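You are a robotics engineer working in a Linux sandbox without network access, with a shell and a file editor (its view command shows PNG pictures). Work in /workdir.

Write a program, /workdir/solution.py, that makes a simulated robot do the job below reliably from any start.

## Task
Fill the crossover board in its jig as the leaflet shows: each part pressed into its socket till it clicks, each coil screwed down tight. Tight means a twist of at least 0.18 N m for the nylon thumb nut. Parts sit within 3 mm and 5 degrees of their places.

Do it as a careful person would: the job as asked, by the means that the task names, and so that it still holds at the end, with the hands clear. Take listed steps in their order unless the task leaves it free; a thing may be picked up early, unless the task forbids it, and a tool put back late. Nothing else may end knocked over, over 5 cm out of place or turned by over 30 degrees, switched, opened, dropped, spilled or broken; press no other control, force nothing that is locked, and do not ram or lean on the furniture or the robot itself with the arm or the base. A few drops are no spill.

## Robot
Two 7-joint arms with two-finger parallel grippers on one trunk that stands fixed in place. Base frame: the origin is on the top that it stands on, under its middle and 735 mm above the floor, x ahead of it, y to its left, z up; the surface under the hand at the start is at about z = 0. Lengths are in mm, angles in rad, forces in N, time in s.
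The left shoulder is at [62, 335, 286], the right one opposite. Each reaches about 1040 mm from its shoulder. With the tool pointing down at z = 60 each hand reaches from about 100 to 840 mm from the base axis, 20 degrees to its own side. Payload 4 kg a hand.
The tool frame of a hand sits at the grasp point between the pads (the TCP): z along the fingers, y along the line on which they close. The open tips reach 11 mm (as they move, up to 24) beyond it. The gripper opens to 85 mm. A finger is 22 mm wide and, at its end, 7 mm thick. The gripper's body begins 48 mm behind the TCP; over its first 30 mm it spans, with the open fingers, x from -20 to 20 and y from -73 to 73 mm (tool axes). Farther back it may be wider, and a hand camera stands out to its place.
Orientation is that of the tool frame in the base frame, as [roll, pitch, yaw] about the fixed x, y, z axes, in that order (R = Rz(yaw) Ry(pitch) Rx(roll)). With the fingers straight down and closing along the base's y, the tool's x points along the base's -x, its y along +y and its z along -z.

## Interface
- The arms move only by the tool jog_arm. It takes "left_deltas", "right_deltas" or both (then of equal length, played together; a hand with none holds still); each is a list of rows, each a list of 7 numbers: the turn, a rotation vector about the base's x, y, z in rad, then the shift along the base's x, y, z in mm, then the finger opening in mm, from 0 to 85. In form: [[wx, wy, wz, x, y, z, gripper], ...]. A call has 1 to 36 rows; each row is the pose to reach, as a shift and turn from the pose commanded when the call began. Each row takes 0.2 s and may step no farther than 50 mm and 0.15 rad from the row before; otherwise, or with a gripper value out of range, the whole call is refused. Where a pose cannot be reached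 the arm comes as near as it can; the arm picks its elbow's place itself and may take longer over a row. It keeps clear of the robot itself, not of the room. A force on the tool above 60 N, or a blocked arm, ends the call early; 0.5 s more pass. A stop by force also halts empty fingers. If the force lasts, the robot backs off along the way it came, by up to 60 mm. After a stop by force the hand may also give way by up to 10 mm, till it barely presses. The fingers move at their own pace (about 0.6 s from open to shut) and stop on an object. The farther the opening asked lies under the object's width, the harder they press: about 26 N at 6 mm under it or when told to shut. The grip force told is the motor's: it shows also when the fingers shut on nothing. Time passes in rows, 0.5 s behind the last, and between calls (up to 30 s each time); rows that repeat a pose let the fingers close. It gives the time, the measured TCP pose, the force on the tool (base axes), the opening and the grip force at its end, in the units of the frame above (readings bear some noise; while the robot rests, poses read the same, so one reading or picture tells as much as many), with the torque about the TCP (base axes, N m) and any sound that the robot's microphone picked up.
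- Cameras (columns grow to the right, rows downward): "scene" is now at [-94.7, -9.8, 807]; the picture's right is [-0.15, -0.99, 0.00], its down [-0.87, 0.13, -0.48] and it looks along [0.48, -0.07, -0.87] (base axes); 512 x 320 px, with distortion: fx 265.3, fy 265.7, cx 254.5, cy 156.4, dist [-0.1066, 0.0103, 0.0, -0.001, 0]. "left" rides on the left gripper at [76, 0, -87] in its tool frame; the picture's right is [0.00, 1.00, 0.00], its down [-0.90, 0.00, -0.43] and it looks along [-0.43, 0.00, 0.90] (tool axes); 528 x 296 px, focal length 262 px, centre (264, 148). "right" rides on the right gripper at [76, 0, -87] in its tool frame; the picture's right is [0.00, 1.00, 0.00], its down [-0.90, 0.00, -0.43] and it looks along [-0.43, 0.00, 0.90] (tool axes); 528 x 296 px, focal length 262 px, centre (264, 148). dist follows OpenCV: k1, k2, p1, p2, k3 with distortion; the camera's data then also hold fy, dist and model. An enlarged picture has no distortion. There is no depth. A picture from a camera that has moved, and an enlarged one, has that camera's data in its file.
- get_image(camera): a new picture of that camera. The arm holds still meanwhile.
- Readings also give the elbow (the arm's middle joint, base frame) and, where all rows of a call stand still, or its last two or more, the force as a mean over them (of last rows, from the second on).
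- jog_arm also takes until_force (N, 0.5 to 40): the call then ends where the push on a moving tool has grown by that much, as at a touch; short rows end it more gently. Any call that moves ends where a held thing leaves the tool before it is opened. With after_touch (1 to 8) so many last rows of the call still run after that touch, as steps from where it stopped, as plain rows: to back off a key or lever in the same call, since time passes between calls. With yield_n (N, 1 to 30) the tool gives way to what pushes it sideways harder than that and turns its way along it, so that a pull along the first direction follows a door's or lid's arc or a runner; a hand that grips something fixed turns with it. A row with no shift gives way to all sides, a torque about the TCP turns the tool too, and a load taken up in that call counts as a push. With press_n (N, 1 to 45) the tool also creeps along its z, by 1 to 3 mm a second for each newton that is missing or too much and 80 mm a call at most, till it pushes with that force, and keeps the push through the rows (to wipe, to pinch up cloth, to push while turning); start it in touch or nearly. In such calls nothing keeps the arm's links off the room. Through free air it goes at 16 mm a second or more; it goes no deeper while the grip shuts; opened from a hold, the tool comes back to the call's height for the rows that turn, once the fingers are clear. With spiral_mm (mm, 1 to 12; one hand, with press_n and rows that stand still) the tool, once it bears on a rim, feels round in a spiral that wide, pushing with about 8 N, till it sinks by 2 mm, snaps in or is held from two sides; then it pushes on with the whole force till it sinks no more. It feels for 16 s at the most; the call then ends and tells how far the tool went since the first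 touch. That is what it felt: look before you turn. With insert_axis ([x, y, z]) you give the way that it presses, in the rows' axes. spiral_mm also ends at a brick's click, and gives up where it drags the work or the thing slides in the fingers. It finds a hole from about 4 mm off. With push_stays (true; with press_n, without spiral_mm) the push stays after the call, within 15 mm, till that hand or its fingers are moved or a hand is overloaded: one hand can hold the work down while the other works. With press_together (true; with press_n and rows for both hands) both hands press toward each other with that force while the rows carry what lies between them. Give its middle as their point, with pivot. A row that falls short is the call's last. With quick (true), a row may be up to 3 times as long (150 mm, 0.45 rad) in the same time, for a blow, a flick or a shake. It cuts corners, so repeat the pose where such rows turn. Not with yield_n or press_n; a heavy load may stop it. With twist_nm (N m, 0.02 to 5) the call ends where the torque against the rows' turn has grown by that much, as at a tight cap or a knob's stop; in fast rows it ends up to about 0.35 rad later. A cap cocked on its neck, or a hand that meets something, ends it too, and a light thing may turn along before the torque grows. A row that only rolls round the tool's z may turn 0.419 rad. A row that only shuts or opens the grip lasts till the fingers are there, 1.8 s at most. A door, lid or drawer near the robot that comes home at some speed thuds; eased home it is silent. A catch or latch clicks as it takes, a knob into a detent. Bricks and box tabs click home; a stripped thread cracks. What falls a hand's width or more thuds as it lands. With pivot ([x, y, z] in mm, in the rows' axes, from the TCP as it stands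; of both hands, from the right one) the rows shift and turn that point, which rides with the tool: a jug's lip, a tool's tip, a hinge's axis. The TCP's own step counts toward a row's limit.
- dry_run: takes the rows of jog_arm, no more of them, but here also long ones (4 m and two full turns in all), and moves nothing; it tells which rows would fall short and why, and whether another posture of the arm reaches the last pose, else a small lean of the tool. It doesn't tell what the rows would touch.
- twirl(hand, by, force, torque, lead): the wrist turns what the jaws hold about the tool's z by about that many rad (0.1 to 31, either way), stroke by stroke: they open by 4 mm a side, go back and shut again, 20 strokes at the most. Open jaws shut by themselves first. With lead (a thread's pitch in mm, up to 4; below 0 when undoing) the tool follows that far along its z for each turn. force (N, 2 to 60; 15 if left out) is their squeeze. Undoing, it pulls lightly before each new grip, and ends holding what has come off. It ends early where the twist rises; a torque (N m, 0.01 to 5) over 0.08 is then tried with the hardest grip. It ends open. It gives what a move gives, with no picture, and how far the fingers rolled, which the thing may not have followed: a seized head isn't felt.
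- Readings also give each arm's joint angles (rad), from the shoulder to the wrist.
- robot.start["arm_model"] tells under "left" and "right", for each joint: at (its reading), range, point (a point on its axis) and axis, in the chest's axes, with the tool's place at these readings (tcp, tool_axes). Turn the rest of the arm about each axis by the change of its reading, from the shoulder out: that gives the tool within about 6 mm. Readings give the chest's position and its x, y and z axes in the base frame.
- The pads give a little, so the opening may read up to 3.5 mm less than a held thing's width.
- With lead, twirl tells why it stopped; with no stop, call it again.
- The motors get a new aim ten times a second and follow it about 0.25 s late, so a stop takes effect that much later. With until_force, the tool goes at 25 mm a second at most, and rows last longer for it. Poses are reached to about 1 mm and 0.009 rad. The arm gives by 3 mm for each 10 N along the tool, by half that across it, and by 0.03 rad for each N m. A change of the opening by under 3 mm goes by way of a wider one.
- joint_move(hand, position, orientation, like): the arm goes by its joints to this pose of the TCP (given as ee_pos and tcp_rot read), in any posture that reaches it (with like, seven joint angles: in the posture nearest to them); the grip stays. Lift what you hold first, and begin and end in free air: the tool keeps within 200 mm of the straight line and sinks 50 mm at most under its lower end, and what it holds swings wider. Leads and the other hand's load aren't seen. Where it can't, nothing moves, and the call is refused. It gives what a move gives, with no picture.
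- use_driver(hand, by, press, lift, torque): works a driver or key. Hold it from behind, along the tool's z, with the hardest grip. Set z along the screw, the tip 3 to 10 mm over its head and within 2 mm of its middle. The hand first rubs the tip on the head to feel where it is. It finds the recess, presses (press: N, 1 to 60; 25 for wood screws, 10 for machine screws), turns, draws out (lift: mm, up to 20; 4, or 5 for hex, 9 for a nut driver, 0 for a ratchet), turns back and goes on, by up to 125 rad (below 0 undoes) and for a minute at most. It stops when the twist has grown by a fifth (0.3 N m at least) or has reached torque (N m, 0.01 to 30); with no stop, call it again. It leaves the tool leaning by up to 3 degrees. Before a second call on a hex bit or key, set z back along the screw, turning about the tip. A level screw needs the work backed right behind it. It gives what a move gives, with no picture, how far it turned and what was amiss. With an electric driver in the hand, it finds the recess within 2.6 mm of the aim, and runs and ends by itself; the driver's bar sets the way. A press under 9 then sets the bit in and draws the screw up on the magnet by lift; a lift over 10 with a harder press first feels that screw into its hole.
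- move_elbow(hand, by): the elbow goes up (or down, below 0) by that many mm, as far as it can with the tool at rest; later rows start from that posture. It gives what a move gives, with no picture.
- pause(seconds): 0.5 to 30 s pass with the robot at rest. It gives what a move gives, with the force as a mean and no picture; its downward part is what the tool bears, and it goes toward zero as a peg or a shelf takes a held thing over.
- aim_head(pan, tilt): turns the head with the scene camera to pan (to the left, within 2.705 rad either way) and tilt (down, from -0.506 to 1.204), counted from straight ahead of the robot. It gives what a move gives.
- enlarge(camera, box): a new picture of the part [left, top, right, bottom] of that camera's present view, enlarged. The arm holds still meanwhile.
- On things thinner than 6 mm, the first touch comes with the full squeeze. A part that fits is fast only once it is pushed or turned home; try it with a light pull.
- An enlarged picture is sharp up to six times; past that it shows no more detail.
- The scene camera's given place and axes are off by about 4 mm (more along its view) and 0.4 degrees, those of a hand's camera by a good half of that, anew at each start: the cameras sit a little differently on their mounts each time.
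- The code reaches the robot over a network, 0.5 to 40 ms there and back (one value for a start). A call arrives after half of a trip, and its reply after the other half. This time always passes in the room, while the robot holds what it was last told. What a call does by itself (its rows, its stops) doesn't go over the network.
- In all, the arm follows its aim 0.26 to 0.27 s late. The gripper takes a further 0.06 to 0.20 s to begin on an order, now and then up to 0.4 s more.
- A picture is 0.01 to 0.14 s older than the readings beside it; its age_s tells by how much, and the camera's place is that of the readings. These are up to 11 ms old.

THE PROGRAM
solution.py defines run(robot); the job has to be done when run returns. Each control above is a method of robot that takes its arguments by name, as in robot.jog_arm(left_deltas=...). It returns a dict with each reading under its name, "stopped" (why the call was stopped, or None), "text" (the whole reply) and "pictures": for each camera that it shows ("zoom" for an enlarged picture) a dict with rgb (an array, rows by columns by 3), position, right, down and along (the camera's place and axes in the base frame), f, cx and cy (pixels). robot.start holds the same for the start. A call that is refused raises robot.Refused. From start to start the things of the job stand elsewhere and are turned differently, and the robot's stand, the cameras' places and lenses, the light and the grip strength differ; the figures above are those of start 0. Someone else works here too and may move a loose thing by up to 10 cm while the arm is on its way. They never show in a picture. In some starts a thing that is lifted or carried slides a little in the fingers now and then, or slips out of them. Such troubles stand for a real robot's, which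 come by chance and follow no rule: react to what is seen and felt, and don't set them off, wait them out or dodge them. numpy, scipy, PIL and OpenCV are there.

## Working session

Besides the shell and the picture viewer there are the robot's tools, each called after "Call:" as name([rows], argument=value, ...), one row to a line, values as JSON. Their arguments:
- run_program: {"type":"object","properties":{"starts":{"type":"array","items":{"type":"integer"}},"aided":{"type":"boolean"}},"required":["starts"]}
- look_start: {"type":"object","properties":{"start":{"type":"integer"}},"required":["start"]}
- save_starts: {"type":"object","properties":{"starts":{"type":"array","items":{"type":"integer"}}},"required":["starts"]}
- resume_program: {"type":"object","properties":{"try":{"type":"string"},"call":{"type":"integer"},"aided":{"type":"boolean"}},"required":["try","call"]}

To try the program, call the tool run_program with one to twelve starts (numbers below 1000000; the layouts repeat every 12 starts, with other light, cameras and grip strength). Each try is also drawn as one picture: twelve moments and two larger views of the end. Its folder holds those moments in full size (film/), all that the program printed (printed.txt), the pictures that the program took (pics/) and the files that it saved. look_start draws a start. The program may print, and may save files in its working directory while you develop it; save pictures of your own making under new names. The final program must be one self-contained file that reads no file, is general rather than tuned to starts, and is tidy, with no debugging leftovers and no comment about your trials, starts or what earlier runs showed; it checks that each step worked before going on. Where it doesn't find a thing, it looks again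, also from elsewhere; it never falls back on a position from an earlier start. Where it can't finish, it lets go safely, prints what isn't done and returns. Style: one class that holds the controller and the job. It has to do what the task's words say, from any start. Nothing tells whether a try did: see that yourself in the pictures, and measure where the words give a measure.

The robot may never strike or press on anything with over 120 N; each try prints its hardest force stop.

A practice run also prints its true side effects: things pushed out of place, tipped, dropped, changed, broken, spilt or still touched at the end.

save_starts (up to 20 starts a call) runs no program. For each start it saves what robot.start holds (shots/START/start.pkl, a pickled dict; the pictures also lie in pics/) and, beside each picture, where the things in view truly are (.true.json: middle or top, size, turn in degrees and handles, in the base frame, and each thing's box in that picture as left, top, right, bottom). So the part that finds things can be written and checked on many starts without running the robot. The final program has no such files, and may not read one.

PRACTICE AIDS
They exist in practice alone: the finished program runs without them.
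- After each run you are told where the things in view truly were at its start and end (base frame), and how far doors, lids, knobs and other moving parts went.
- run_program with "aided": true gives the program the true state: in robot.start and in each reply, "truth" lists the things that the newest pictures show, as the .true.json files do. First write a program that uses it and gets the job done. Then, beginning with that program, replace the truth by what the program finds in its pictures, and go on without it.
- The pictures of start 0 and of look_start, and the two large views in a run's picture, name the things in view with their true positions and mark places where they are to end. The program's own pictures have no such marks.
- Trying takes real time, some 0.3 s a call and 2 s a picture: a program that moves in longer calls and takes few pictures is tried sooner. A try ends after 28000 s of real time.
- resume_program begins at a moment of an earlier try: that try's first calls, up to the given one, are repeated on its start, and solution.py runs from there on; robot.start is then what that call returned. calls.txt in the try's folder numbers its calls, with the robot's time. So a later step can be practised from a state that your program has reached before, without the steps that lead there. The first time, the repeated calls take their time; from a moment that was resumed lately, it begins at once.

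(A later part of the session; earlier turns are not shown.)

Call:
run_program(starts=[88,89,90,91,92,93,94,95,96,97,98,99])

```text
start 88: the program ran to its end; ended at 2114 s after 1144 calls; force stops 0; side effects: none; picture: runs/037_start88/film.png
truly, at the start (base frame, mm): large copper coil middle [412.0, 164.0, 12.0], turned -30.0 degrees; medium copper coil middle [433.0, 272.0, 10.0], turned 43.0 degrees; small copper coil middle [47.0, 134.0, 9.0], turned -78.0 degrees; blue capacitor middle [310.0, 343.0, 10.0], turned -8.0 degrees; ceramic resistor middle [73.0, 196.0, 6.0], turned -114.0 degrees; yellow capacitor middle [285.0, -541.0, 9.0], turned -116.0 degrees; ceramic resistor middle [424.0, 67.0, 6.0], turned -23.0 degrees; yellow capacitor middle [437.0, 4.0, 12.0], turned 175.0 degrees; blue capacitor middle [316.0, -592.0, 10.0], turned -76.0 degrees; green terminal block middle [302.0, -283.0, 7.0], turned -104.0 degrees; red capacitor middle [459.0, 55.0, 6.0], turned -105.0 degrees; plug-in fuse middle [183.0, -208.0, 5.0], turned -129.0 degrees; grey terminal block middle [467.0, -66.0, 7.0], turned 127.0 degrees; red capacitor middle [276.0, 287.0, 10.0], turned -179.0 degrees; grey terminal block middle [436.0, 377.0, 7.0], turned 37.0 degrees; nylon thumb nut middle [144.0, -204.0, 7.0], turned -40.0 degrees
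truly, at the end (base frame, mm): large copper coil middle [372.0, -31.0, 26.0], turned -33.0 degrees; medium copper coil middle [372.0, -121.0, 24.0], turned -8.0 degrees; small copper coil middle [371.0, -205.0, 22.0], turned -149.0 degrees; blue capacitor middle [315.0, -234.0, 35.0], turned -90.0 degrees; ceramic resistor middle [315.0, -44.0, 26.0], turned -90.0 degrees; yellow capacitor middle [315.0, -196.0, 32.0], turned -90.0 degrees; ceramic resistor middle [315.0, -120.0, 26.0], turned -90.0 degrees; ceramic resistor middle [315.0, -158.0, 26.0], turned 90.0 degrees; yellow capacitor middle [315.0, -82.0, 32.0], turned 90.0 degrees; blue capacitor middle [316.0, -6.0, 35.0], turned 90.0 degrees; green terminal block middle [267.0, -10.0, 26.0], turned 90.0 degrees; red capacitor middle [267.0, -54.0, 28.0], turned 90.0 degrees; grey terminal block middle [267.0, -230.0, 26.0], turned 90.0 degrees; red capacitor middle [267.0, -186.0, 28.0], turned 90.0 degrees; grey terminal block middle [267.0, -142.0, 26.0], turned -90.0 degrees; nylon thumb nut middle [372.0, -120.0, 41.0], turned -86.0 degrees

start 89: the program ran to its end; ended at 2862 s after 1444 calls; force stops 0; side effects: none; picture: runs/037_start89/film.png
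truly, at the start (base frame, mm): large copper coil middle [303.0, 315.0, 12.0], turned -35.0 degrees; medium copper coil middle [399.0, 332.0, 10.0], turned -74.0 degrees; small copper coil middle [414.0, 39.0, 9.0], turned -125.0 degrees; blue capacitor middle [444.0, -149.0, 10.0], turned 99.0 degrees; ceramic resistor middle [141.0, -79.0, 6.0], turned 118.0 degrees; yellow capacitor middle [454.0, -434.0, 9.0], turned -49.0 degrees; ceramic resistor middle [475.0, 227.0, 6.0], turned -80.0 degrees; yellow capacitor middle [149.0, -160.0, 15.0], turned 112.0 degrees; blue capacitor middle [43.0, -495.0, 10.0], turned 134.0 degrees; green terminal block middle [382.0, -338.0, 7.0], turned 137.0 degrees; red capacitor middle [184.0, -175.0, 6.0], turned -146.0 degrees; plug-in fuse middle [406.0, -551.0, 5.0], turned -166.0 degrees; grey terminal block middle [203.0, -256.0, 7.0], turned 87.0 degrees; red capacitor middle [70.0, 44.0, 6.0], turned -34.0 degrees; grey terminal block middle [441.0, 118.0, 7.0], turned 22.0 degrees; nylon thumb nut middle [430.0, -497.0, 7.0], turned -96.0 degrees
truly, at the end (base frame, mm): large copper coil middle [372.0, -82.0, 26.0], turned 45.0 degrees; medium copper coil middle [371.0, -171.0, 24.0], turned -142.0 degrees; small copper coil middle [372.0, -256.0, 22.0], turned -147.0 degrees; blue capacitor middle [317.0, -284.0, 35.0], turned -90.0 degrees; ceramic resistor middle [315.0, -95.0, 26.0], turned 90.0 degrees; yellow capacitor middle [315.0, -246.0, 32.0], turned 90.0 degrees; ceramic resistor middle [315.0, -171.0, 26.0], turned 90.0 degrees; ceramic resistor middle [315.0, -209.0, 26.0], turned 90.0 degrees; yellow capacitor middle [315.0, -133.0, 32.0], turned 90.0 degrees; blue capacitor middle [314.0,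 -57.0, 35.0], turned 90.0 degrees; green terminal block middle [267.0, -61.0, 26.0], turned 90.0 degrees; red capacitor middle [267.0, -104.0, 28.0], turned 90.0 degrees; plug-in fuse middle [267.0, -149.0, 26.0], turned -90.0 degrees; grey terminal block middle [267.0, -281.0, 26.0], turned -90.0 degrees; red capacitor middle [267.0, -237.0, 28.0], turned 90.0 degrees; grey terminal block middle [267.0, -193.0, 26.0], turned -90.0 degrees
Trouble at 114 s: the large coil isn't where it was.
Trouble at 1780 s: the yellow capacitor isn't where it was.
Trouble at 2267 s: the green terminal block slipped out of the right hand.
Trouble at 2582 s: the grey terminal block slipped out of the left hand.

start 90: the program ran to its end; ended at 2890 s after 1289 calls; force stops 0; side effects: none; picture: runs/037_start90/film.png
truly, at the start (base frame, mm): large copper coil middle [430.0, 61.0, 12.0], turned -155.0 degrees; medium copper coil middle [448.0, 223.0, 10.0], turned 140.0 degrees; small copper coil middle [161.0, -137.0, 9.0], turned -36.0 degrees; blue capacitor middle [351.0, 287.0, 10.0], turned 11.0 degrees; ceramic resistor middle [75.0, 125.0, 6.0], turned -46.0 degrees; yellow capacitor middle [462.0, -430.0, 9.0], turned 127.0 degrees; ceramic resistor middle [392.0, 145.0, 6.0], turned 174.0 degrees; ceramic resistor middle [441.0, -257.0, 6.0], turned 73.0 degrees; yellow capacitor middle [148.0, 236.0, 9.0], turned -110.0 degrees; blue capacitor middle [365.0, -392.0, 10.0], turned -75.0 degrees; green terminal block middle [164.0, -221.0, 7.0], turned -114.0 degrees; red capacitor middle [277.0, 7.0, 6.0], turned 178.0 degrees; plug-in fuse middle [373.0, -489.0, 5.0], turned -103.0 degrees; red capacitor middle [431.0, 133.0, 6.0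], turned -107.0 degrees; grey terminal block middle [388.0, 217.0, 7.0], turned -49.0 degrees; nylon thumb nut middle [445.0, -301.0, 7.0], turned -169.0 degrees
truly, at the end (base frame, mm): large copper coil middle [372.0, -83.0, 26.0], turned -179.0 degrees; medium copper coil middle [373.0, -170.0, 24.0], turned 66.0 degrees; small copper coil middle [372.0, -255.0, 22.0], turned -19.0 degrees; blue capacitor middle [316.0, -285.0, 35.0], turned -90.0 degrees; ceramic resistor middle [315.0, -94.0, 26.0], turned 90.0 degrees; yellow capacitor middle [315.0, -132.0, 32.0], turned 90.0 degrees; ceramic resistor middle [315.0, -170.0, 26.0], turned 90.0 degrees; ceramic resistor middle [315.0, -208.0, 26.0], turned -90.0 degrees; yellow capacitor middle [316.0, -246.0, 32.0], turned 90.0 degrees; blue capacitor middle [315.0, -56.0, 35.0], turned 90.0 degrees; green terminal block middle [267.0, -60.0, 26.0], turned 90.0 degrees; red capacitor middle [267.0, -237.0, 28.0], turned -90.0 degrees; plug-in fuse middle [267.0, -149.0, 26.0], turned 90.0 degrees; grey terminal block middle [267.0, -280.0, 26.0], turned -90.0 degrees; red capacitor middle [267.0, -105.0, 28.0], turned -90.0 degrees; grey terminal block middle [267.0, -192.0, 26.0], turned -90.0 degrees
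Trouble at 169 s: the left hand closed to 37 mm on a width of 46 mm.
Trouble at 1220 s: the thumb nut doesn't get tight.
Trouble at 1569 s: the thumb nut doesn't get tight.

start 91: the program ran to its end; ended at 2922 s after 1584 calls; force stops 0; side effects: none; picture: runs/037_start91/film.png
truly, at the start (base frame, mm): large copper coil middle [439.0, 63.0, 12.0], turned -152.0 degrees; medium copper coil middle [49.0, 104.0, 10.0], turned 100.0 degrees; small copper coil middle [435.0, 243.0, 9.0], turned 171.0 degrees; blue capacitor middle [119.0, 76.0, 10.0], turned -127.0 degrees; ceramic resistor middle [456.0, -35.0, 6.0], turned -109.0 degrees; yellow capacitor middle [98.0, -224.0, 9.0], turned 144.0 degrees; ceramic resistor middle [434.0, 357.0, 6.0], turned 72.0 degrees; ceramic resistor middle [387.0, -461.0, 6.0], turned 134.0 degrees; yellow capacitor middle [376.0, 231.0, 9.0], turned -178.0 degrees; green terminal block middle [408.0, -517.0, 7.0], turned 37.0 degrees; red capacitor middle [329.0, 273.0, 6.0], turned -62.0 degrees; plug-in fuse middle [468.0, -351.0, 5.0], turned -101.0 degrees; grey terminal block middle [212.0, -281.0, 7.0], turned 66.0 degrees; red capacitor middle [146.0, -50.0, 6.0], turned -69.0 degrees; grey terminal block middle [311.0, 302.0, 7.0], turned 25.0 degrees; nylon thumb nut middle [191.0, -140.0, 7.0], turned 78.0 degrees
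truly, at the end (base frame, mm): large copper coil middle [373.0, -82.0, 26.0], turned 179.0 degrees; medium copper coil middle [372.0, -171.0, 24.0], turned 39.0 degrees; small copper coil middle [372.0, -256.0, 22.0], turned 127.0 degrees; blue capacitor middle [315.0, -284.0, 35.0], turned -90.0 degrees; ceramic resistor middle [315.0, -170.0, 26.0], turned 90.0 degrees; yellow capacitor middle [315.0, -246.0, 32.0], turned 90.0 degrees; ceramic resistor middle [315.0, -94.0, 26.0], turned 90.0 degrees; ceramic resistor middle [316.0, -208.0, 26.0], turned 90.0 degrees; yellow capacitor middle [316.0, -132.0, 32.0], turned -90.0 degrees; blue capacitor middle [315.0, -56.0, 35.0], turned -90.0 degrees; green terminal block middle [267.0, -60.0, 26.0], turned 90.0 degrees; red capacitor middle [267.0, -104.0, 28.0], turned 90.0 degrees; plug-in fuse middle [267.0, -149.0, 26.0], turned -90.0 degrees; grey terminal block middle [267.0, -192.0, 26.0], turned 90.0 degrees; red capacitor middle [267.0, -236.0, 28.0], turned 90.0 degrees; grey terminal block middle [267.0, -280.0, 26.0], turned 90.0 degrees
Trouble at 1763 s: the yellow capacitor slipped out of the left hand.
Trouble at 2626 s: the grey terminal block slipped out of the left hand.
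Trouble at 2817 s: the grey terminal block can't be handed over.

start 92: the program ran to its end; ended at 2227 s after 1220 calls; force stops 0; side effects: none; picture: runs/037_start92/film.png
truly, at the start (base frame, mm): large copper coil middle [434.0, 188.0, 12.0], turned -111.0 degrees; medium copper coil middle [94.0, -42.0, 10.0], turned -81.0 degrees; small copper coil middle [453.0, -36.0, 9.0], turned -158.0 degrees; blue capacitor middle [86.0, 80.0, 10.0], turned 71.0 degrees; ceramic resistor middle [264.0, 283.0, 6.0], turned 11.0 degrees; yellow capacitor middle [437.0, -272.0, 9.0], turned 18.0 degrees; ceramic resistor middle [138.0, 6.0, 6.0], turned -39.0 degrees; ceramic resistor middle [175.0, -404.0, 6.0], turned 177.0 degrees; yellow capacitor middle [161.0, 228.0, 9.0], turned 17.0 degrees; blue capacitor middle [451.0, -415.0, 10.0], turned 84.0 degrees; green terminal block middle [400.0, -550.0, 7.0], turned 170.0 degrees; red capacitor middle [356.0, 209.0, 6.0], turned 169.0 degrees; grey terminal block middle [431.0, -542.0, 7.0], turned 47.0 degrees; red capacitor middle [434.0, 39.0, 6.0], turned -14.0 degrees; grey terminal block middle [193.0, -85.0, 7.0], turned -147.0 degrees; nylon thumb nut middle [165.0, -321.0, 7.0], turned 178.0 degrees
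truly, at the end (base frame, mm): large copper coil middle [372.0, -82.0, 26.0], turned -124.0 degrees; medium copper coil middle [373.0, -170.0, 24.0], turned -70.0 degrees; small copper coil middle [372.0, -255.0, 22.0], turned 176.0 degrees; blue capacitor middle [316.0, -56.0, 35.0], turned 90.0 degrees; ceramic resistor middle [316.0, -170.0, 26.0], turned -90.0 degrees; yellow capacitor middle [316.0, -132.0, 32.0], turned 90.0 degrees; ceramic resistor middle [316.0, -94.0, 26.0], turned -90.0 degrees; ceramic resistor middle [316.0, -208.0, 26.0], turned -90.0 degrees; yellow capacitor middle [315.0, -246.0, 32.0], turned 90.0 degrees; blue capacitor middle [316.0, -284.0, 35.0], turned -90.0 degrees; green terminal block middle [268.0, -60.0, 26.0], turned 90.0 degrees; red capacitor middle [268.0, -105.0, 28.0], turned 90.0 degrees; plug-in fuse middle [268.0, -149.0, 26.0], turned -90.0 degrees; grey terminal block middle [268.0, -192.0, 26.0], turned 90.0 degrees; red capacitor middle [268.0, -236.0, 28.0], turned 90.0 degrees; grey terminal block middle [268.0, -280.0, 26.0], turned -90.0 degrees

start 93: the program ran to its end; ended at 2858 s after 1509 calls; force stops 0; side effects: none; picture: runs/037_start93/film.png
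truly, at the start (base frame, mm): large copper coil middle [381.0, 238.0, 12.0], turned 131.0 degrees; medium copper coil middle [17.0, 155.0, 10.0], turned 143.0 degrees; small copper coil middle [399.0, -239.0, 9.0], turned -27.0 degrees; blue capacitor middle [163.0, 230.0, 10.0], turned 92.0 degrees; ceramic resistor middle [153.0, -39.0, 6.0], turned 140.0 degrees; yellow capacitor middle [96.0, -270.0, 9.0], turned -86.0 degrees; ceramic resistor middle [358.0, -31.0, 6.0], turned -12.0 degrees; yellow capacitor middle [124.0, 78.0, 9.0], turned -155.0 degrees; blue capacitor middle [303.0, -496.0, 10.0], turned 138.0 degrees; green terminal block middle [442.0, -586.0, 7.0], turned 112.0 degrees; red capacitor middle [365.0, 118.0, 6.0], turned -169.0 degrees; plug-in fuse middle [396.0, -307.0, 5.0], turned -38.0 degrees; grey terminal block middle [311.0, -600.0, 7.0], turned -77.0 degrees; red capacitor middle [152.0, -116.0, 6.0], turned -176.0 degrees; grey terminal block middle [327.0, -35.0, 7.0], turned -93.0 degrees; nylon thumb nut middle [68.0, -565.0, 7.0], turned -123.0 degrees
truly, at the end (base frame, mm): large copper coil middle [322.0, -133.0, 26.0], turned 21.0 degrees; medium copper coil middle [321.0, -221.0, 24.0], turned 64.0 degrees; small copper coil middle [322.0, -305.0, 22.0], turned -25.0 degrees; blue capacitor middle [265.0, -335.0, 35.0], turned -90.0 degrees; ceramic resistor middle [265.0, -144.0, 26.0], turned 90.0 degrees; yellow capacitor middle [265.0, -182.0, 32.0], turned -90.0 degrees; ceramic resistor middle [265.0, -220.0, 26.0], turned -90.0 degrees; ceramic resistor middle [265.0, -258.0, 26.0], turned -90.0 degrees; yellow capacitor middle [265.0, -296.0, 32.0], turned -90.0 degrees; blue capacitor middle [265.0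, -106.0, 35.0], turned -90.0 degrees; green terminal block middle [217.0, -110.0, 26.0], turned 90.0 degrees; red capacitor middle [217.0, -155.0, 28.0], turned -90.0 degrees; plug-in fuse middle [217.0, -199.0, 26.0], turned 90.0 degrees; grey terminal block middle [217.0, -242.0, 26.0], turned 90.0 degrees; red capacitor middle [217.0, -287.0, 28.0], turned -90.0 degrees; grey terminal block middle [217.0, -330.0, 26.0], turned -90.0 degrees
Trouble at 117 s: the large coil slipped out of the left hand.
Trouble at 706 s: the right hand closed to 15 mm on a width of 24 mm.

start 94: the program ran to its end; ended at 2243 s after 1169 calls; force stops 0; side effects: none; picture: runs/037_start94/film.png
truly, at the start (base frame, mm): large copper coil middle [130.0, 7.0, 12.0], turned -47.0 degrees; medium copper coil middle [335.0, 321.0, 10.0], turned 175.0 degrees; small copper coil middle [411.0, 83.0, 9.0], turned 112.0 degrees; blue capacitor middle [356.0, 165.0, 10.0], turned 89.0 degrees; ceramic resistor middle [180.0, 255.0, 11.0], turned 0.0 degrees; ceramic resistor middle [422.0, 220.0, 6.0], turned 36.0 degrees; ceramic resistor middle [389.0, -319.0, 6.0], turned 115.0 degrees; yellow capacitor middle [268.0, 321.0, 9.0], turned -170.0 degrees; blue capacitor middle [459.0, -375.0, 10.0], turned -158.0 degrees; green terminal block middle [337.0, -344.0, 7.0], turned -90.0 degrees; red capacitor middle [148.0, -145.0, 6.0], turned -88.0 degrees; plug-in fuse middle [396.0, -394.0, 5.0], turned -114.0 degrees; grey terminal block middle [312.0, -282.0, 7.0], turned 171.0 degrees; red capacitor middle [380.0, 254.0, 6.0], turned 11.0 degrees; grey terminal block middle [448.0, 120.0, 7.0], turned -90.0 degrees; nylon thumb nut middle [453.0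, -534.0, 7.0], turned 171.0 degrees
truly, at the end (base frame, mm): large copper coil middle [372.0, -32.0, 26.0], turned -57.0 degrees; medium copper coil middle [373.0, -120.0, 24.0], turned 126.0 degrees; small copper coil middle [372.0, -206.0, 22.0], turned 70.0 degrees; blue capacitor middle [315.0, -6.0, 35.0], turned 90.0 degrees; ceramic resistor middle [315.0, -158.0, 26.0], turned 90.0 degrees; yellow capacitor middle [316.0, -196.0, 32.0], turned 90.0 degrees; ceramic resistor middle [315.0, -44.0, 26.0], turned 90.0 degrees; ceramic resistor middle [315.0, -120.0, 26.0], turned -90.0 degrees; yellow capacitor middle [315.0, -82.0, 32.0], turned 90.0 degrees; blue capacitor middle [315.0, -234.0, 35.0], turned 90.0 degrees; green terminal block middle [267.0, -10.0, 26.0], turned 90.0 degrees; red capacitor middle [267.0, -187.0, 28.0], turned 90.0 degrees; grey terminal block middle [267.0, -230.0, 26.0], turned 90.0 degrees; red capacitor middle [267.0, -55.0, 28.0], turned 90.0 degrees; grey terminal block middle [267.0, -142.0, 26.0], turned 90.0 degrees; nylon thumb nut middle [372.0, -120.0, 41.0], turned -173.0 degrees

start 95: the program ran to its end; ended at 2312 s after 1212 calls; force stops 0; side effects: none; picture: runs/037_start95/film.png
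truly, at the start (base frame, mm): large copper coil middle [256.0, 285.0, 12.0], turned 77.0 degrees; medium copper coil middle [417.0, 261.0, 10.0], turned 94.0 degrees; small copper coil middle [453.0, 28.0, 9.0], turned 144.0 degrees; blue capacitor middle [191.0, -230.0, 10.0], turned -90.0 degrees; ceramic resistor middle [439.0, -193.0, 6.0], turned 174.0 degrees; yellow capacitor middle [451.0, -331.0, 9.0], turned 54.0 degrees; ceramic resistor middle [191.0, 44.0, 6.0], turned -141.0 degrees; ceramic resistor middle [195.0, -385.0, 6.0], turned 82.0 degrees; yellow capacitor middle [404.0, -37.0, 9.0], turned 159.0 degrees; blue capacitor middle [181.0, -274.0, 10.0], turned 147.0 degrees; green terminal block middle [407.0, -722.0, 7.0], turned -129.0 degrees; red capacitor middle [190.0, -65.0, 6.0], turned -102.0 degrees; grey terminal block middle [149.0, -368.0, 7.0], turned 168.0 degrees; red capacitor middle [175.0, -148.0, 6.0], turned 114.0 degrees; grey terminal block middle [108.0, 188.0, 7.0], turned 3.0 degrees; nylon thumb nut middle [454.0, -491.0, 7.0], turned -176.0 degrees
truly, at the end (base frame, mm): large copper coil middle [372.0, -132.0, 26.0], turned 34.0 degrees; medium copper coil middle [372.0, -221.0, 24.0], turned 49.0 degrees; small copper coil middle [371.0, -305.0, 22.0], turned 69.0 degrees; blue capacitor middle [315.0, -106.0, 35.0], turned -90.0 degrees; ceramic resistor middle [315.0, -258.0, 26.0], turned 90.0 degrees; yellow capacitor middle [314.0, -296.0, 32.0], turned 90.0 degrees; ceramic resistor middle [315.0, -144.0, 26.0], turned 90.0 degrees; ceramic resistor middle [315.0, -220.0, 26.0], turned 90.0 degrees; yellow capacitor middle [315.0, -182.0, 32.0], turned -90.0 degrees; blue capacitor middle [315.0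, -334.0, 35.0], turned -90.0 degrees; green terminal block middle [267.0, -110.0, 26.0], turned -90.0 degrees; red capacitor middle [267.0, -154.0, 28.0], turned 90.0 degrees; plug-in fuse middle [267.0, -198.0, 26.0], turned -90.0 degrees; grey terminal block middle [267.0, -242.0, 26.0], turned 90.0 degrees; red capacitor middle [267.0, -286.0, 28.0], turned 90.0 degrees; grey terminal block middle [267.0, -330.0, 26.0], turned 90.0 degrees

start 96: the program ran to its end; ended at 2315 s after 1260 calls; force stops 0; side effects: none; picture: runs/037_start96/film.png
truly, at the start (base frame, mm): large copper coil middle [388.0, 143.0, 12.0], turned 136.0 degrees; medium copper coil middle [460.0, 303.0, 10.0], turned 170.0 degrees; small copper coil middle [428.0, 71.0, 9.0], turned 0.0 degrees; blue capacitor middle [144.0, -213.0, 10.0], turned -98.0 degrees; ceramic resistor middle [225.0, 277.0, 6.0], turned 73.0 degrees; yellow capacitor middle [202.0, -271.0, 9.0], turned 84.0 degrees; ceramic resistor middle [155.0, -81.0, 6.0], turned -53.0 degrees; ceramic resistor middle [151.0, -323.0, 6.0], turned 168.0 degrees; yellow capacitor middle [189.0, 143.0, 9.0], turned 177.0 degrees; blue capacitor middle [291.0, -328.0, 15.0], turned -87.0 degrees; green terminal block middle [424.0, -450.0, 7.0], turned 1.0 degrees; red capacitor middle [387.0, 299.0, 6.0], turned -113.0 degrees; plug-in fuse middle [190.0, -187.0, 5.0], turned 54.0 degrees; grey terminal block middle [468.0, -132.0, 7.0], turned -78.0 degrees; red capacitor middle [456.0, 193.0, 6.0], turned 89.0 degrees; grey terminal block middle [221.0, -105.0, 7.0], turned 95.0 degrees
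truly, at the end (base frame, mm): large copper coil middle [373.0, -82.0, 26.0], turned 103.0 degrees; medium copper coil middle [373.0, -170.0, 24.0], turned 105.0 degrees; small copper coil middle [373.0, -255.0, 22.0], turned -31.0 degrees; blue capacitor middle [315.0, -284.0, 35.0], turned -90.0 degrees; ceramic resistor middle [316.0, -94.0, 26.0], turned -90.0 degrees; yellow capacitor middle [316.0, -246.0, 32.0], turned -90.0 degrees; ceramic resistor middle [316.0, -170.0, 26.0], turned -90.0 degrees; ceramic resistor middle [316.0, -208.0, 26.0], turned 90.0 degrees; yellow capacitor middle [316.0, -132.0, 32.0], turned 90.0 degrees; blue capacitor middle [315.0, -56.0, 35.0], turned -90.0 degrees; green terminal block middle [267.0, -60.0, 26.0], turned -90.0 degrees; red capacitor middle [268.0, -236.0, 28.0], turned 90.0 degrees; plug-in fuse middle [267.0, -148.0, 26.0], turned -90.0 degrees; grey terminal block middle [268.0, -280.0, 26.0], turned -90.0 degrees; red capacitor middle [267.0, -105.0, 28.0], turned 90.0 degrees; grey terminal block middle [268.0, -192.0, 26.0], turned 90.0 degrees

start 97: the program ran to its end; ended at 2513 s after 1316 calls; force stops 0; side effects: none; picture: runs/037_start97/film.png
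truly, at the start (base frame, mm): large copper coil middle [436.0, 75.0, 12.0], turned 71.0 degrees; medium copper coil middle [375.0, 171.0, 10.0], turned 57.0 degrees; small copper coil middle [357.0, 271.0, 9.0], turned 52.0 degrees; blue capacitor middle [582.0, 54.0, 10.0], turned -11.0 degrees; ceramic resistor middle [190.0, -138.0, 6.0], turned -19.0 degrees; yellow capacitor middle [431.0, -575.0, 9.0], turned -1.0 degrees; ceramic resistor middle [233.0, 1.0, 6.0], turned -106.0 degrees; ceramic resistor middle [458.0, -224.0, 6.0], turned -145.0 degrees; yellow capacitor middle [131.0, -6.0, 9.0], turned -129.0 degrees; blue capacitor middle [291.0, -334.0, 10.0], turned 68.0 degrees; green terminal block middle [305.0, -641.0, 7.0], turned -19.0 degrees; red capacitor middle [137.0, -180.0, 6.0], turned 172.0 degrees; plug-in fuse middle [328.0, -347.0, 5.0], turned -161.0 degrees; grey terminal block middle [33.0, -454.0, 7.0], turned 0.0 degrees; red capacitor middle [154.0, 60.0, 6.0], turned 19.0 degrees; grey terminal block middle [462.0, 165.0, 7.0], turned -146.0 degrees
truly, at the end (base frame, mm): large copper coil middle [373.0, -82.0, 26.0], turned 49.0 degrees; medium copper coil middle [372.0, -170.0, 24.0], turned 37.0 degrees; small copper coil middle [373.0, -255.0, 22.0], turned 3.0 degrees; blue capacitor middle [315.0, -56.0, 35.0], turned 90.0 degrees; ceramic resistor middle [315.0, -94.0, 26.0], turned 90.0 degrees; yellow capacitor middle [315.0, -246.0, 32.0], turned 90.0 degrees; ceramic resistor middle [315.0, -208.0, 26.0], turned -90.0 degrees; ceramic resistor middle [316.0, -170.0, 26.0], turned -90.0 degrees; yellow capacitor middle [315.0, -132.0, 32.0], turned 90.0 degrees; blue capacitor middle [315.0, -284.0, 35.0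], turned -90.0 degrees; green terminal block middle [267.0, -60.0, 26.0], turned 90.0 degrees; red capacitor middle [267.0, -237.0, 28.0], turned 90.0 degrees; plug-in fuse middle [267.0, -149.0, 26.0], turned -90.0 degrees; grey terminal block middle [267.0, -192.0, 26.0], turned 90.0 degrees; red capacitor middle [267.0, -105.0, 28.0], turned 90.0 degrees; grey terminal block middle [267.0, -280.0, 26.0], turned 90.0 degrees

start 98: the program ran to its end; ended at 2277 s after 1207 calls; force stops 0; side effects: none; picture: runs/037_start98/film.png
truly, at the start (base frame, mm): large copper coil middle [105.0, 79.0, 12.0], turned -168.0 degrees; medium copper coil middle [296.0, 390.0, 10.0], turned -34.0 degrees; small copper coil middle [452.0, -211.0, 9.0], turned 0.0 degrees; blue capacitor middle [150.0, 230.0, 10.0], turned -112.0 degrees; ceramic resistor middle [446.0, -10.0, 6.0], turned 125.0 degrees; yellow capacitor middle [436.0, -272.0, 12.0], turned -12.0 degrees; ceramic resistor middle [189.0, 288.0, 6.0], turned -16.0 degrees; ceramic resistor middle [373.0, -427.0, 6.0], turned 180.0 degrees; yellow capacitor middle [464.0, 75.0, 9.0], turned -114.0 degrees; blue capacitor middle [258.0, -534.0, 10.0], turned 177.0 degrees; green terminal block middle [486.0, -476.0, 7.0], turned -85.0 degrees; red capacitor middle [463.0, 145.0, 6.0], turned 118.0 degrees; plug-in fuse middle [396.0, -355.0, 5.0], turned 68.0 degrees; grey terminal block middle [153.0, -78.0, 7.0], turned -45.0 degrees; red capacitor middle [408.0, 160.0, 6.0], turned -17.0 degrees; grey terminal block middle [479.0, 239.0, 7.0], turned -121.0 degrees
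truly, at the end (base frame, mm): large copper coil middle [372.0, -32.0, 26.0], turned 144.0 degrees; medium copper coil middle [372.0, -120.0, 24.0], turned -104.0 degrees; small copper coil middle [373.0, -206.0, 22.0], turned -30.0 degrees; blue capacitor middle [316.0, -6.0, 35.0], turned 90.0 degrees; ceramic resistor middle [316.0, -158.0, 26.0], turned -90.0 degrees; yellow capacitor middle [316.0, -196.0, 32.0], turned -90.0 degrees; ceramic resistor middle [316.0, -120.0, 26.0], turned -90.0 degrees; ceramic resistor middle [316.0, -44.0, 26.0], turned -90.0 degrees; yellow capacitor middle [316.0, -82.0, 32.0], turned 90.0 degrees; blue capacitor middle [316.0, -234.0, 35.0], turned 90.0 degrees; green terminal block middle [267.0, -10.0, 26.0], turned -90.0 degrees; red capacitor middle [267.0, -54.0, 28.0], turned 90.0 degrees; grey terminal block middle [267.0, -230.0, 26.0], turned 90.0 degrees; red capacitor middle [267.0, -186.0, 28.0], turned 90.0 degrees; grey terminal block middle [267.0, -142.0, 26.0], turned -90.0 degrees; nylon thumb nut middle [372.0, -120.0, 41.0], turned 23.0 degrees

start 99: the program ran to its end; ended at 2680 s after 1404 calls; force stops 0; side effects: none; picture: runs/037_start99/film.png
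truly, at the start (base frame, mm): large copper coil middle [91.0, -60.0, 12.0], turned 2.0 degrees; medium copper coil middle [-20.0, 125.0, 10.0], turned -125.0 degrees; small copper coil middle [360.0, 108.0, 9.0], turned -26.0 degrees; blue capacitor middle [440.0, 144.0, 10.0], turned -145.0 degrees; ceramic resistor middle [124.0, -160.0, 6.0], turned -70.0 degrees; yellow capacitor middle [147.0, -283.0, 9.0], turned -176.0 degrees; ceramic resistor middle [331.0, 339.0, 6.0], turned 116.0 degrees; ceramic resistor middle [310.0, -609.0, 6.0], turned 69.0 degrees; yellow capacitor middle [261.0, 127.0, 9.0], turned 115.0 degrees; blue capacitor middle [350.0, -352.0, 10.0], turned 166.0 degrees; green terminal block middle [368.0, -487.0, 7.0], turned -80.0 degrees; red capacitor middle [389.0, -103.0, 6.0], turned 149.0 degrees; plug-in fuse middle [446.0, -542.0, 5.0], turned -149.0 degrees; grey terminal block middle [104.0, -194.0, 7.0], turned -118.0 degrees; red capacitor middle [385.0, 169.0, 6.0], turned 178.0 degrees; grey terminal block middle [324.0, 243.0, 7.0], turned 111.0 degrees
truly, at the end (base frame, mm): large copper coil middle [322.0, -82.0, 26.0], turned 24.0 degrees; medium copper coil middle [322.0, -170.0, 24.0], turned 162.0 degrees; small copper coil middle [322.0, -256.0, 22.0], turned -71.0 degrees; blue capacitor middle [266.0, -284.0, 36.0], turned 90.0 degrees; ceramic resistor middle [265.0, -94.0, 26.0], turned -90.0 degrees; yellow capacitor middle [266.0, -246.0, 32.0], turned -90.0 degrees; ceramic resistor middle [265.0, -208.0, 26.0], turned -90.0 degrees; ceramic resistor middle [265.0, -170.0, 26.0], turned -90.0 degrees; yellow capacitor middle [265.0, -132.0, 32.0], turned 90.0 degrees; blue capacitor middle [265.0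, -56.0, 35.0], turned -90.0 degrees; green terminal block middle [217.0, -60.0, 26.0], turned -90.0 degrees; red capacitor middle [217.0, -104.0, 28.0], turned 90.0 degrees; plug-in fuse middle [217.0, -149.0, 26.0], turned -90.0 degrees; grey terminal block middle [217.0, -192.0, 26.0], turned -90.0 degrees; red capacitor middle [217.0, -236.0, 28.0], turned -90.0 degrees; grey terminal block middle [217.0, -280.0, 26.0], turned 90.0 degrees
Trouble at 842 s: the thumb nut slipped out of the right hand.
Trouble at 1340 s: the red capacitor slipped out of the right hand.
```

```bash
cd /workdir; cmp solution.py final_v2.py && echo same; cat src/*.py | cmp - solution.py && echo same_src; wc solution.py; ls runs | tail -14; ls runs/037_start90; cat t51.py
```

```text
same
same_src
  2138  14641 116465 solution.py
035_start84
036_start84
037_start88
037_start89
037_start90
037_start91
037_start92
037_start93
037_start94
037_start95
037_start96
037_start97
037_start98
037_start99
calls.txt
film
film.png
pics
printed.txt
solution.py
# python t51.py rundir cols t0 t1 : pictures taken in that time span
import cv2,numpy as np,glob,sys
d=sys.argv[1]; ims=[]; c=int(sys.argv[2]); t0,t1=map(float,sys.argv[3:5])
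times=[float(l.split()[1]) for l in open(d+'/calls.txt') if 'enlarge' in l]
files=sorted(glob.glob(d+'/pics/*_zoom.png'),key=lambda f:int(f.split('/')[-1].split('_')[0])); print(len(times),len(files))
for t,f in zip(times,files):
    if t0<=t<=t1:
        im=cv2.imread(f); im=cv2.resize(im,(440,int(440*im.shape[0]/im.shape[1]))); im=cv2.copyMakeBorder(im,0,280-im.shape[0],0,0,0); cv2.putText(im,f'{t} '+f.split('/')[-1],(5,20),0,.6,(0,255,255),2); ims.append(im)
while len(ims)%c: ims.append(0*ims[0])
cv2.imwrite('my/a.png',np.vstack([np.hstack(ims[i:i+c]) for i in range(0,len(ims),c)]))
```

View /workdir/runs/037_start90/film.png

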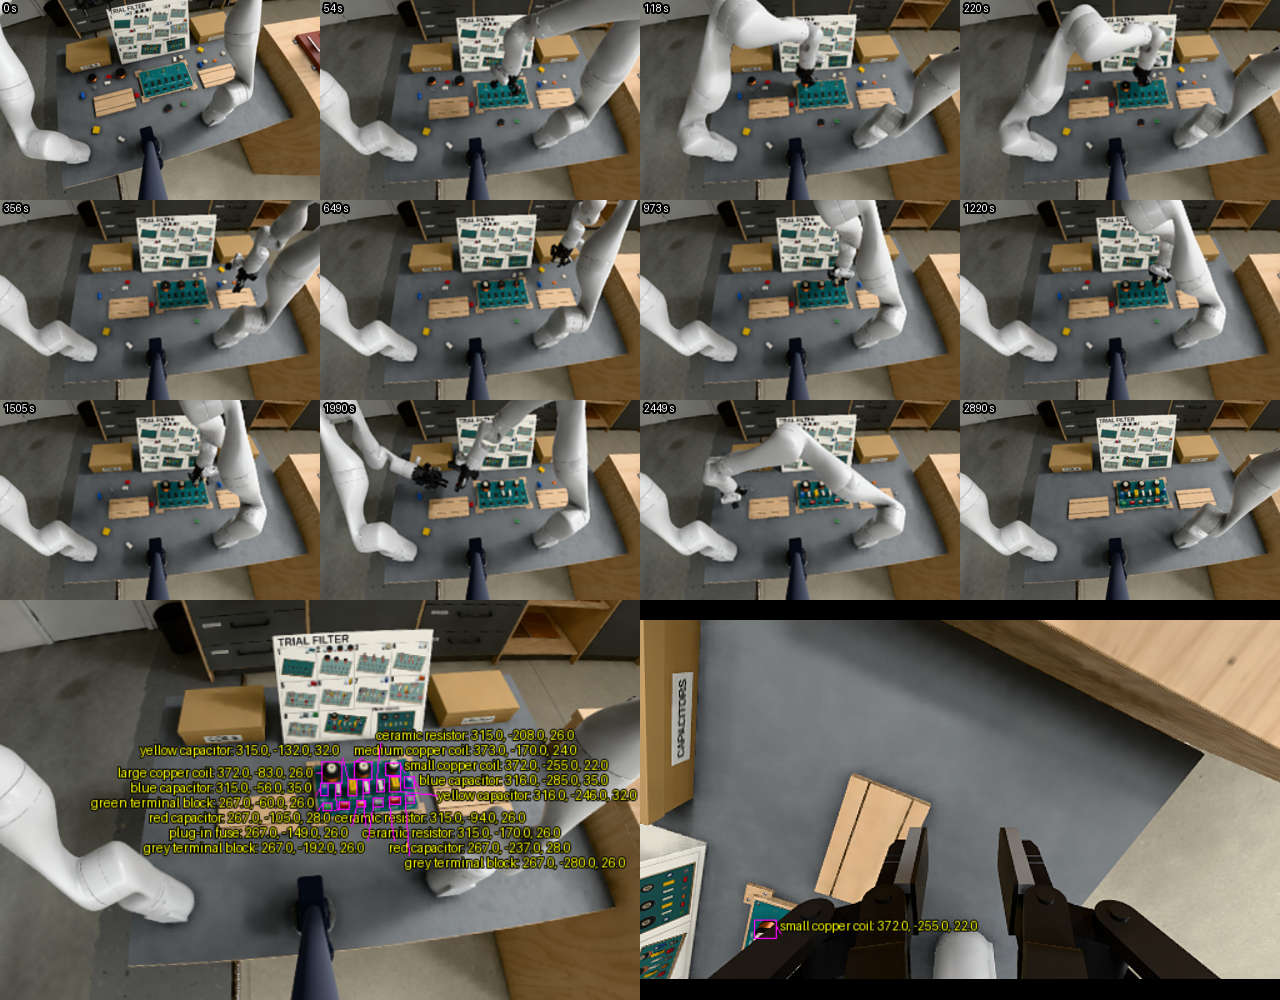

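```bash
cd /workdir; cat runs/037_start90/printed.txt | head -80; grep -n twirl runs/037_start90/calls.txt | head -60
```

```text
Trouble at 169 s: the left hand closed to 37 mm on a width of 46 mm.
Trouble at 1220 s: the thumb nut doesn't get tight.
Trouble at 1569 s: the thumb nut doesn't get tight.
310:310 544.4 s twirl
316:316 613.1 s twirl
322:322 630.5 s twirl
367:367 764.4 s twirl
373:373 817.4 s twirl
377:377 859.8 s twirl
422:422 972.5 s twirl
428:428 1034.0 s twirl
434:434 1087.2 s twirl
439:439 1150.5 s twirl
442:442 1220.2 s twirl
461:461 1288.6 s twirl
467:467 1354.8 s twirl
470:470 1429.1 s twirl
476:476 1504.8 s twirl
479:479 1569.0 s twirl
495:495 1641.5 s twirl
498:498 1689.3 s twirl
```

```bash
cd /workdir; ls runs/037_start90/film; ls runs/037_start90/pics | tail -8; grep -n "def " solution.py | sed -n 1,200p
```

```text
00_0s.png
01_54s.png
02_118s.png
03_220s.png
04_356s.png
05_649s.png
06_973s.png
07_1220s.png
08_1505s.png
09_1990s.png
10_2449s.png
11_2890s.png
978_zoom.json
978_zoom.png
979_zoom.json
979_zoom.png
985_zoom.json
985_zoom.png
996_zoom.json
996_zoom.png
27:def kind_of_part(colour, size, pitch=0.0, bore=0.0, is_round=False, takes_wires=False):
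93:def unit(v):
98:def turn(axis, angle):
108:def spin(vector):
112:def spin_of(R):
116:def axes(z, x):
123:def pose(p=(0, 0, 0), R=np.eye(3)):
130:def inverse(T):
134:def placed(T, points):
139:def shifted(T, by):
143:def gap(A, B):
148:def straight(A, B, step=40.0):
155:def solid(T, half, is_round=False):
160:def block(x, y, z, T=np.eye(4), is_round=False):
166:def moved(T, solids):
170:def distance_to(solids, points):
184:def clearance(solids, points, enough=20.0, floor=0.0):
195:def skin(s, spacing):
205:def hidden(solids, points, eye, swell=0.0):
221:def part_solids(name, T=np.eye(4)):
231:def tip_reach(opening):
236:def finger_solids(opening):
244:def link_solids(opening):
253:def hand_solids(opening):
267:def hand_skin(opening):
276:def arm_of(model, chest):
290:def forward(arm, q):
299:def ball_joint(R):
304:def backward(arm, T, swivel):
328:def posture(arm, T):
335:def limb_points(places):
342:def rod(a, b, radius, excess=0.0):
346:def limb_solids(places):
351:def trunk_solids(arms):
357:def other(hand):
375:def project(view, points):
380:def on_level(view, pixels, z):
387:def in_picture(view, pixels, border=2):
391:def sample(image, pixels):
397:def edges_of(name):
402:    def along(length):
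432:def outline(name, T, view, blinds=()):
461:def edge_tensor(view):
472:def edge_strength(tensor, normal):
480:def pixels_per_mm(view, point):
484:def rough_fits(name, views, poses, shifts, slack, count):
524:def fine_fit(name, views, T, prior, reaches=(2.5, 2, 1.5, 1.2, 0.9, 0.6, 0.5, 0.4)):
555:def judge(name, views, T):
574:def stiffness_of(R, shift, angle):
582:def lying_fit(name, views, T, reaches=(2.5, 2, 1.5, 1.2, 0.9, 0.6, 0.5, 0.4)):
591:def grid_of(reach, step, heights=(0,)):
596:def window(view, point, radius, scale):
603:    def cut(image):
614:def new_view(rgb, f, centre, T, blinds=()):
618:def plan_view(views, x, y, level, scale=1.0):
641:def silhouette(view, solids):
653:def colour_map(view, colour):
676:def peaks_of(image, least, apart):
686:def enclosure(plan, free, near, far):
701:def spots_in(plan, covered):
722:def patches_of(mask, least):
729:def fit_silhouette(plan, corners, evidence, place, angles):
734:    def standing(v):
737:    def lack(v):
754:def patch_place(plan, patch, level):
763:def board_solids(T):
778:def leaflet_solids(T):
787:def find_board(plan):
797:def find_leaflet(plan, covered):
813:def find_wooden(plan, covered):
834:def ring_places():
839:def find_rings(view, board):
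865:def nudged(T, v):
870:def calibrate(sightings, board):
876:    def misses(x):
893:def names_for(colour):
899:def measured_part(name, T, failures=0):
904:def extent(name, way):
910:def resting_turns(name):
922:def leaning_turns(name):
935:def lowest(name, T):
939:def free_fit(name, views, T, reaches=(3.5, 3, 2.5, 2, 1.5, 1.2, 0.9, 0.6, 0.5, 0.4)):
948:def best_of(fits):
952:def rather(fit, rival):
957:def polished(name, views, fit):
966:def measure(name, views, place, levels=(0,), taken=()):
984:def identify(views, spot, levels, taken):
1000:def measure_held(name, views, tool, T):
1010:    def fitted(start, reaches=(0.9, 0.7, 0.5, 0.4, 0.3)):
1026:def pinches(name, up):
1030:    def face(a, b, reach_a, reach_b):
1049:def grips_on(name, T):
1070:def rough_grips_on(name, T):
1090:def backed(T, by):
1095:def clear_of_each_other(giver, width, taker, thickness, margin):
1107:def takeovers(name, giver, width, margin=1.7, least_cover=6.4):
1120:def inspection_poses(giver):
1125:def meeting_poses(hand, giver, taker):
1136:def openness(solids, places):
1141:def hopeless(name, grips):
1154:def flat_side(name, grips):
1161:def can_lay_flat(name, grips):
1165:def unhandy(name, grips):
1170:def resting_side(name, grip):
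1185:    def __init__(self, robot):
1200:    def call(self, control, **arguments):
1216:    def miss(self, place):
1221:    def tool(self, hand):
1224:    def joints(self, hand):
1227:    def opening(self, hand):
1230:    def load_pose(self, hand):
1233:    def present_grip(self, hand):
1238:    def arm_solids(self, hand):
1241:    def arm_with_load(self, hand):
1244:    def standing_solids(self):
1251:    def obstacles(self, without=None):
1259:    def rooms(self, hand, poses, solids, opening=None, load=None):
1267:    def room(self, hand, poses, solids, opening=None, load=None):
1270:    def limb_room(self, hand, q, solids):
1275:    def is_free(self, hand, poses, solids, opening, margin):
1283:    def rows(self, hand, path, openings=None):
1291:    def jog(self, hand, path, openings=None, **options):
1300:    def slide(self, hand, T, step=40.0, **options):
1303:    def settle(self, hand, T, within=0.45):
1313:    def set_grip(self, hand, opening):
1317:    def falls_short(self, hand, path):
1320:    def raise_elbow(self, hand):
1327:    def route(self, hand, stations):
1342:    def detours(self, hand, ends):
1350:    def leeways(self, hand, q, poses, solids):
1355:    def travel(self, hand, goal):
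1360:        def least_room(q, poses):
1375:    def follow(self, hand, q, path):
1390:    def outward(self, hand, bearing, reach, height):
1395:    def rest_pose(self, hand):
1398:    def resting_solids(self, hand):
1402:    def park(self, hand):
1408:    def picture(self, camera, box):
1421:    def close_up(self, camera, point, span):
1430:    def viewpoint(self, hand, point, distance, slant, views=(), without=None, twist=0):
1450:    def look(self, hand, point, distance, slant, span, views=(), without=None, twist=0):
1459:    def scene_plan(self, middle):
1467:    def note_standing(self, plan):
1478:    def on_bench(self, places):
1482:    def on_board(self, place):
1485:    def things_near(self, place, radius):
1490:    def things_round(self, thing):
1494:    def in_the_open(self, places, margin=0.0):
1501:    def note_spots(self, plan, places):
1518:    def find_the_board(self):
1542:    def survey(self, everywhere=False):
1558:    def scan(self, point, places=np.zeros((1, 3)), distance=390):
1570:    def looking_hand(self, point, distance, slant, without=None):
1575:    def forget(self, thing):
1578:    def levels_at(self, place):
1587:    def examine(self, spot):
1614:    def free_grips(self, hand, thing, dislike, source=grips_on):
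1646:    def seating(self, hand, name, grip, target, margin=1.5):
1662:    def meeting(self, hand, giver, taker):
1679:    def handover_plan(self, hand, name, giver, takers, target, margin=1.5):
1689:    def grip_to_finish(self, hand, thing, target):
1710:    def grip_to_move(self, thing, source):
1715:    def parking_place(self, hand):
1748:    def close_on(self, hand, least, width):
1754:    def let_go(self, hand, play=8):
1760:    def come_in(self, hand, goal):
1770:    def pick_up(self, thing, grip):
1794:    def set_aside(self, hand):
1803:    def put_down_here(self, hand):
1810:    def view_of_load(self, camera, hand):
1813:    def measure_load(self, hand, views):
1821:    def inspect_load(self, hand, stations):
1831:    def load_in_own_view(self, hand, view):
1840:    def present(self, giver, target):
1860:    def hand_over(self, giver, target):
1875:    def come_over(self, hand, name, grip, target):
1884:    def hover(self, hand, target):
1888:    def lower(self, hand, part, rim, inside):
1903:    def press(self, hand, force, **options):
1906:    def height_over(self, hand, part):
1909:    def put_on_stud(self, name, target, rim, inside):
1921:    def left_on_stud(self, name, target):
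1930:    def mount_coil(self, name, target):
1937:    def mount_nut(self, name, target):
1953:    def screw_down(self, hand, end, width, height):
1957:        def take_aim(height):
1982:    def plug_in(self, name, target):
2002:    def has_slid(self, hand):
2010:    def stands_out(self, hand, name, part):
2025:    def find(self, name, target):
2043:    def fetch(self, name, target):
2058:    def move_one_of(self, things):
2067:    def install(self, name, target):
2081:    def recover(self):
2095:    def attempt(self, action, *arguments, tries=8):
2109:    def steps(self):
2115:    def work_through(self, steps):
2124:    def run(self):
2137:def run(robot):
```

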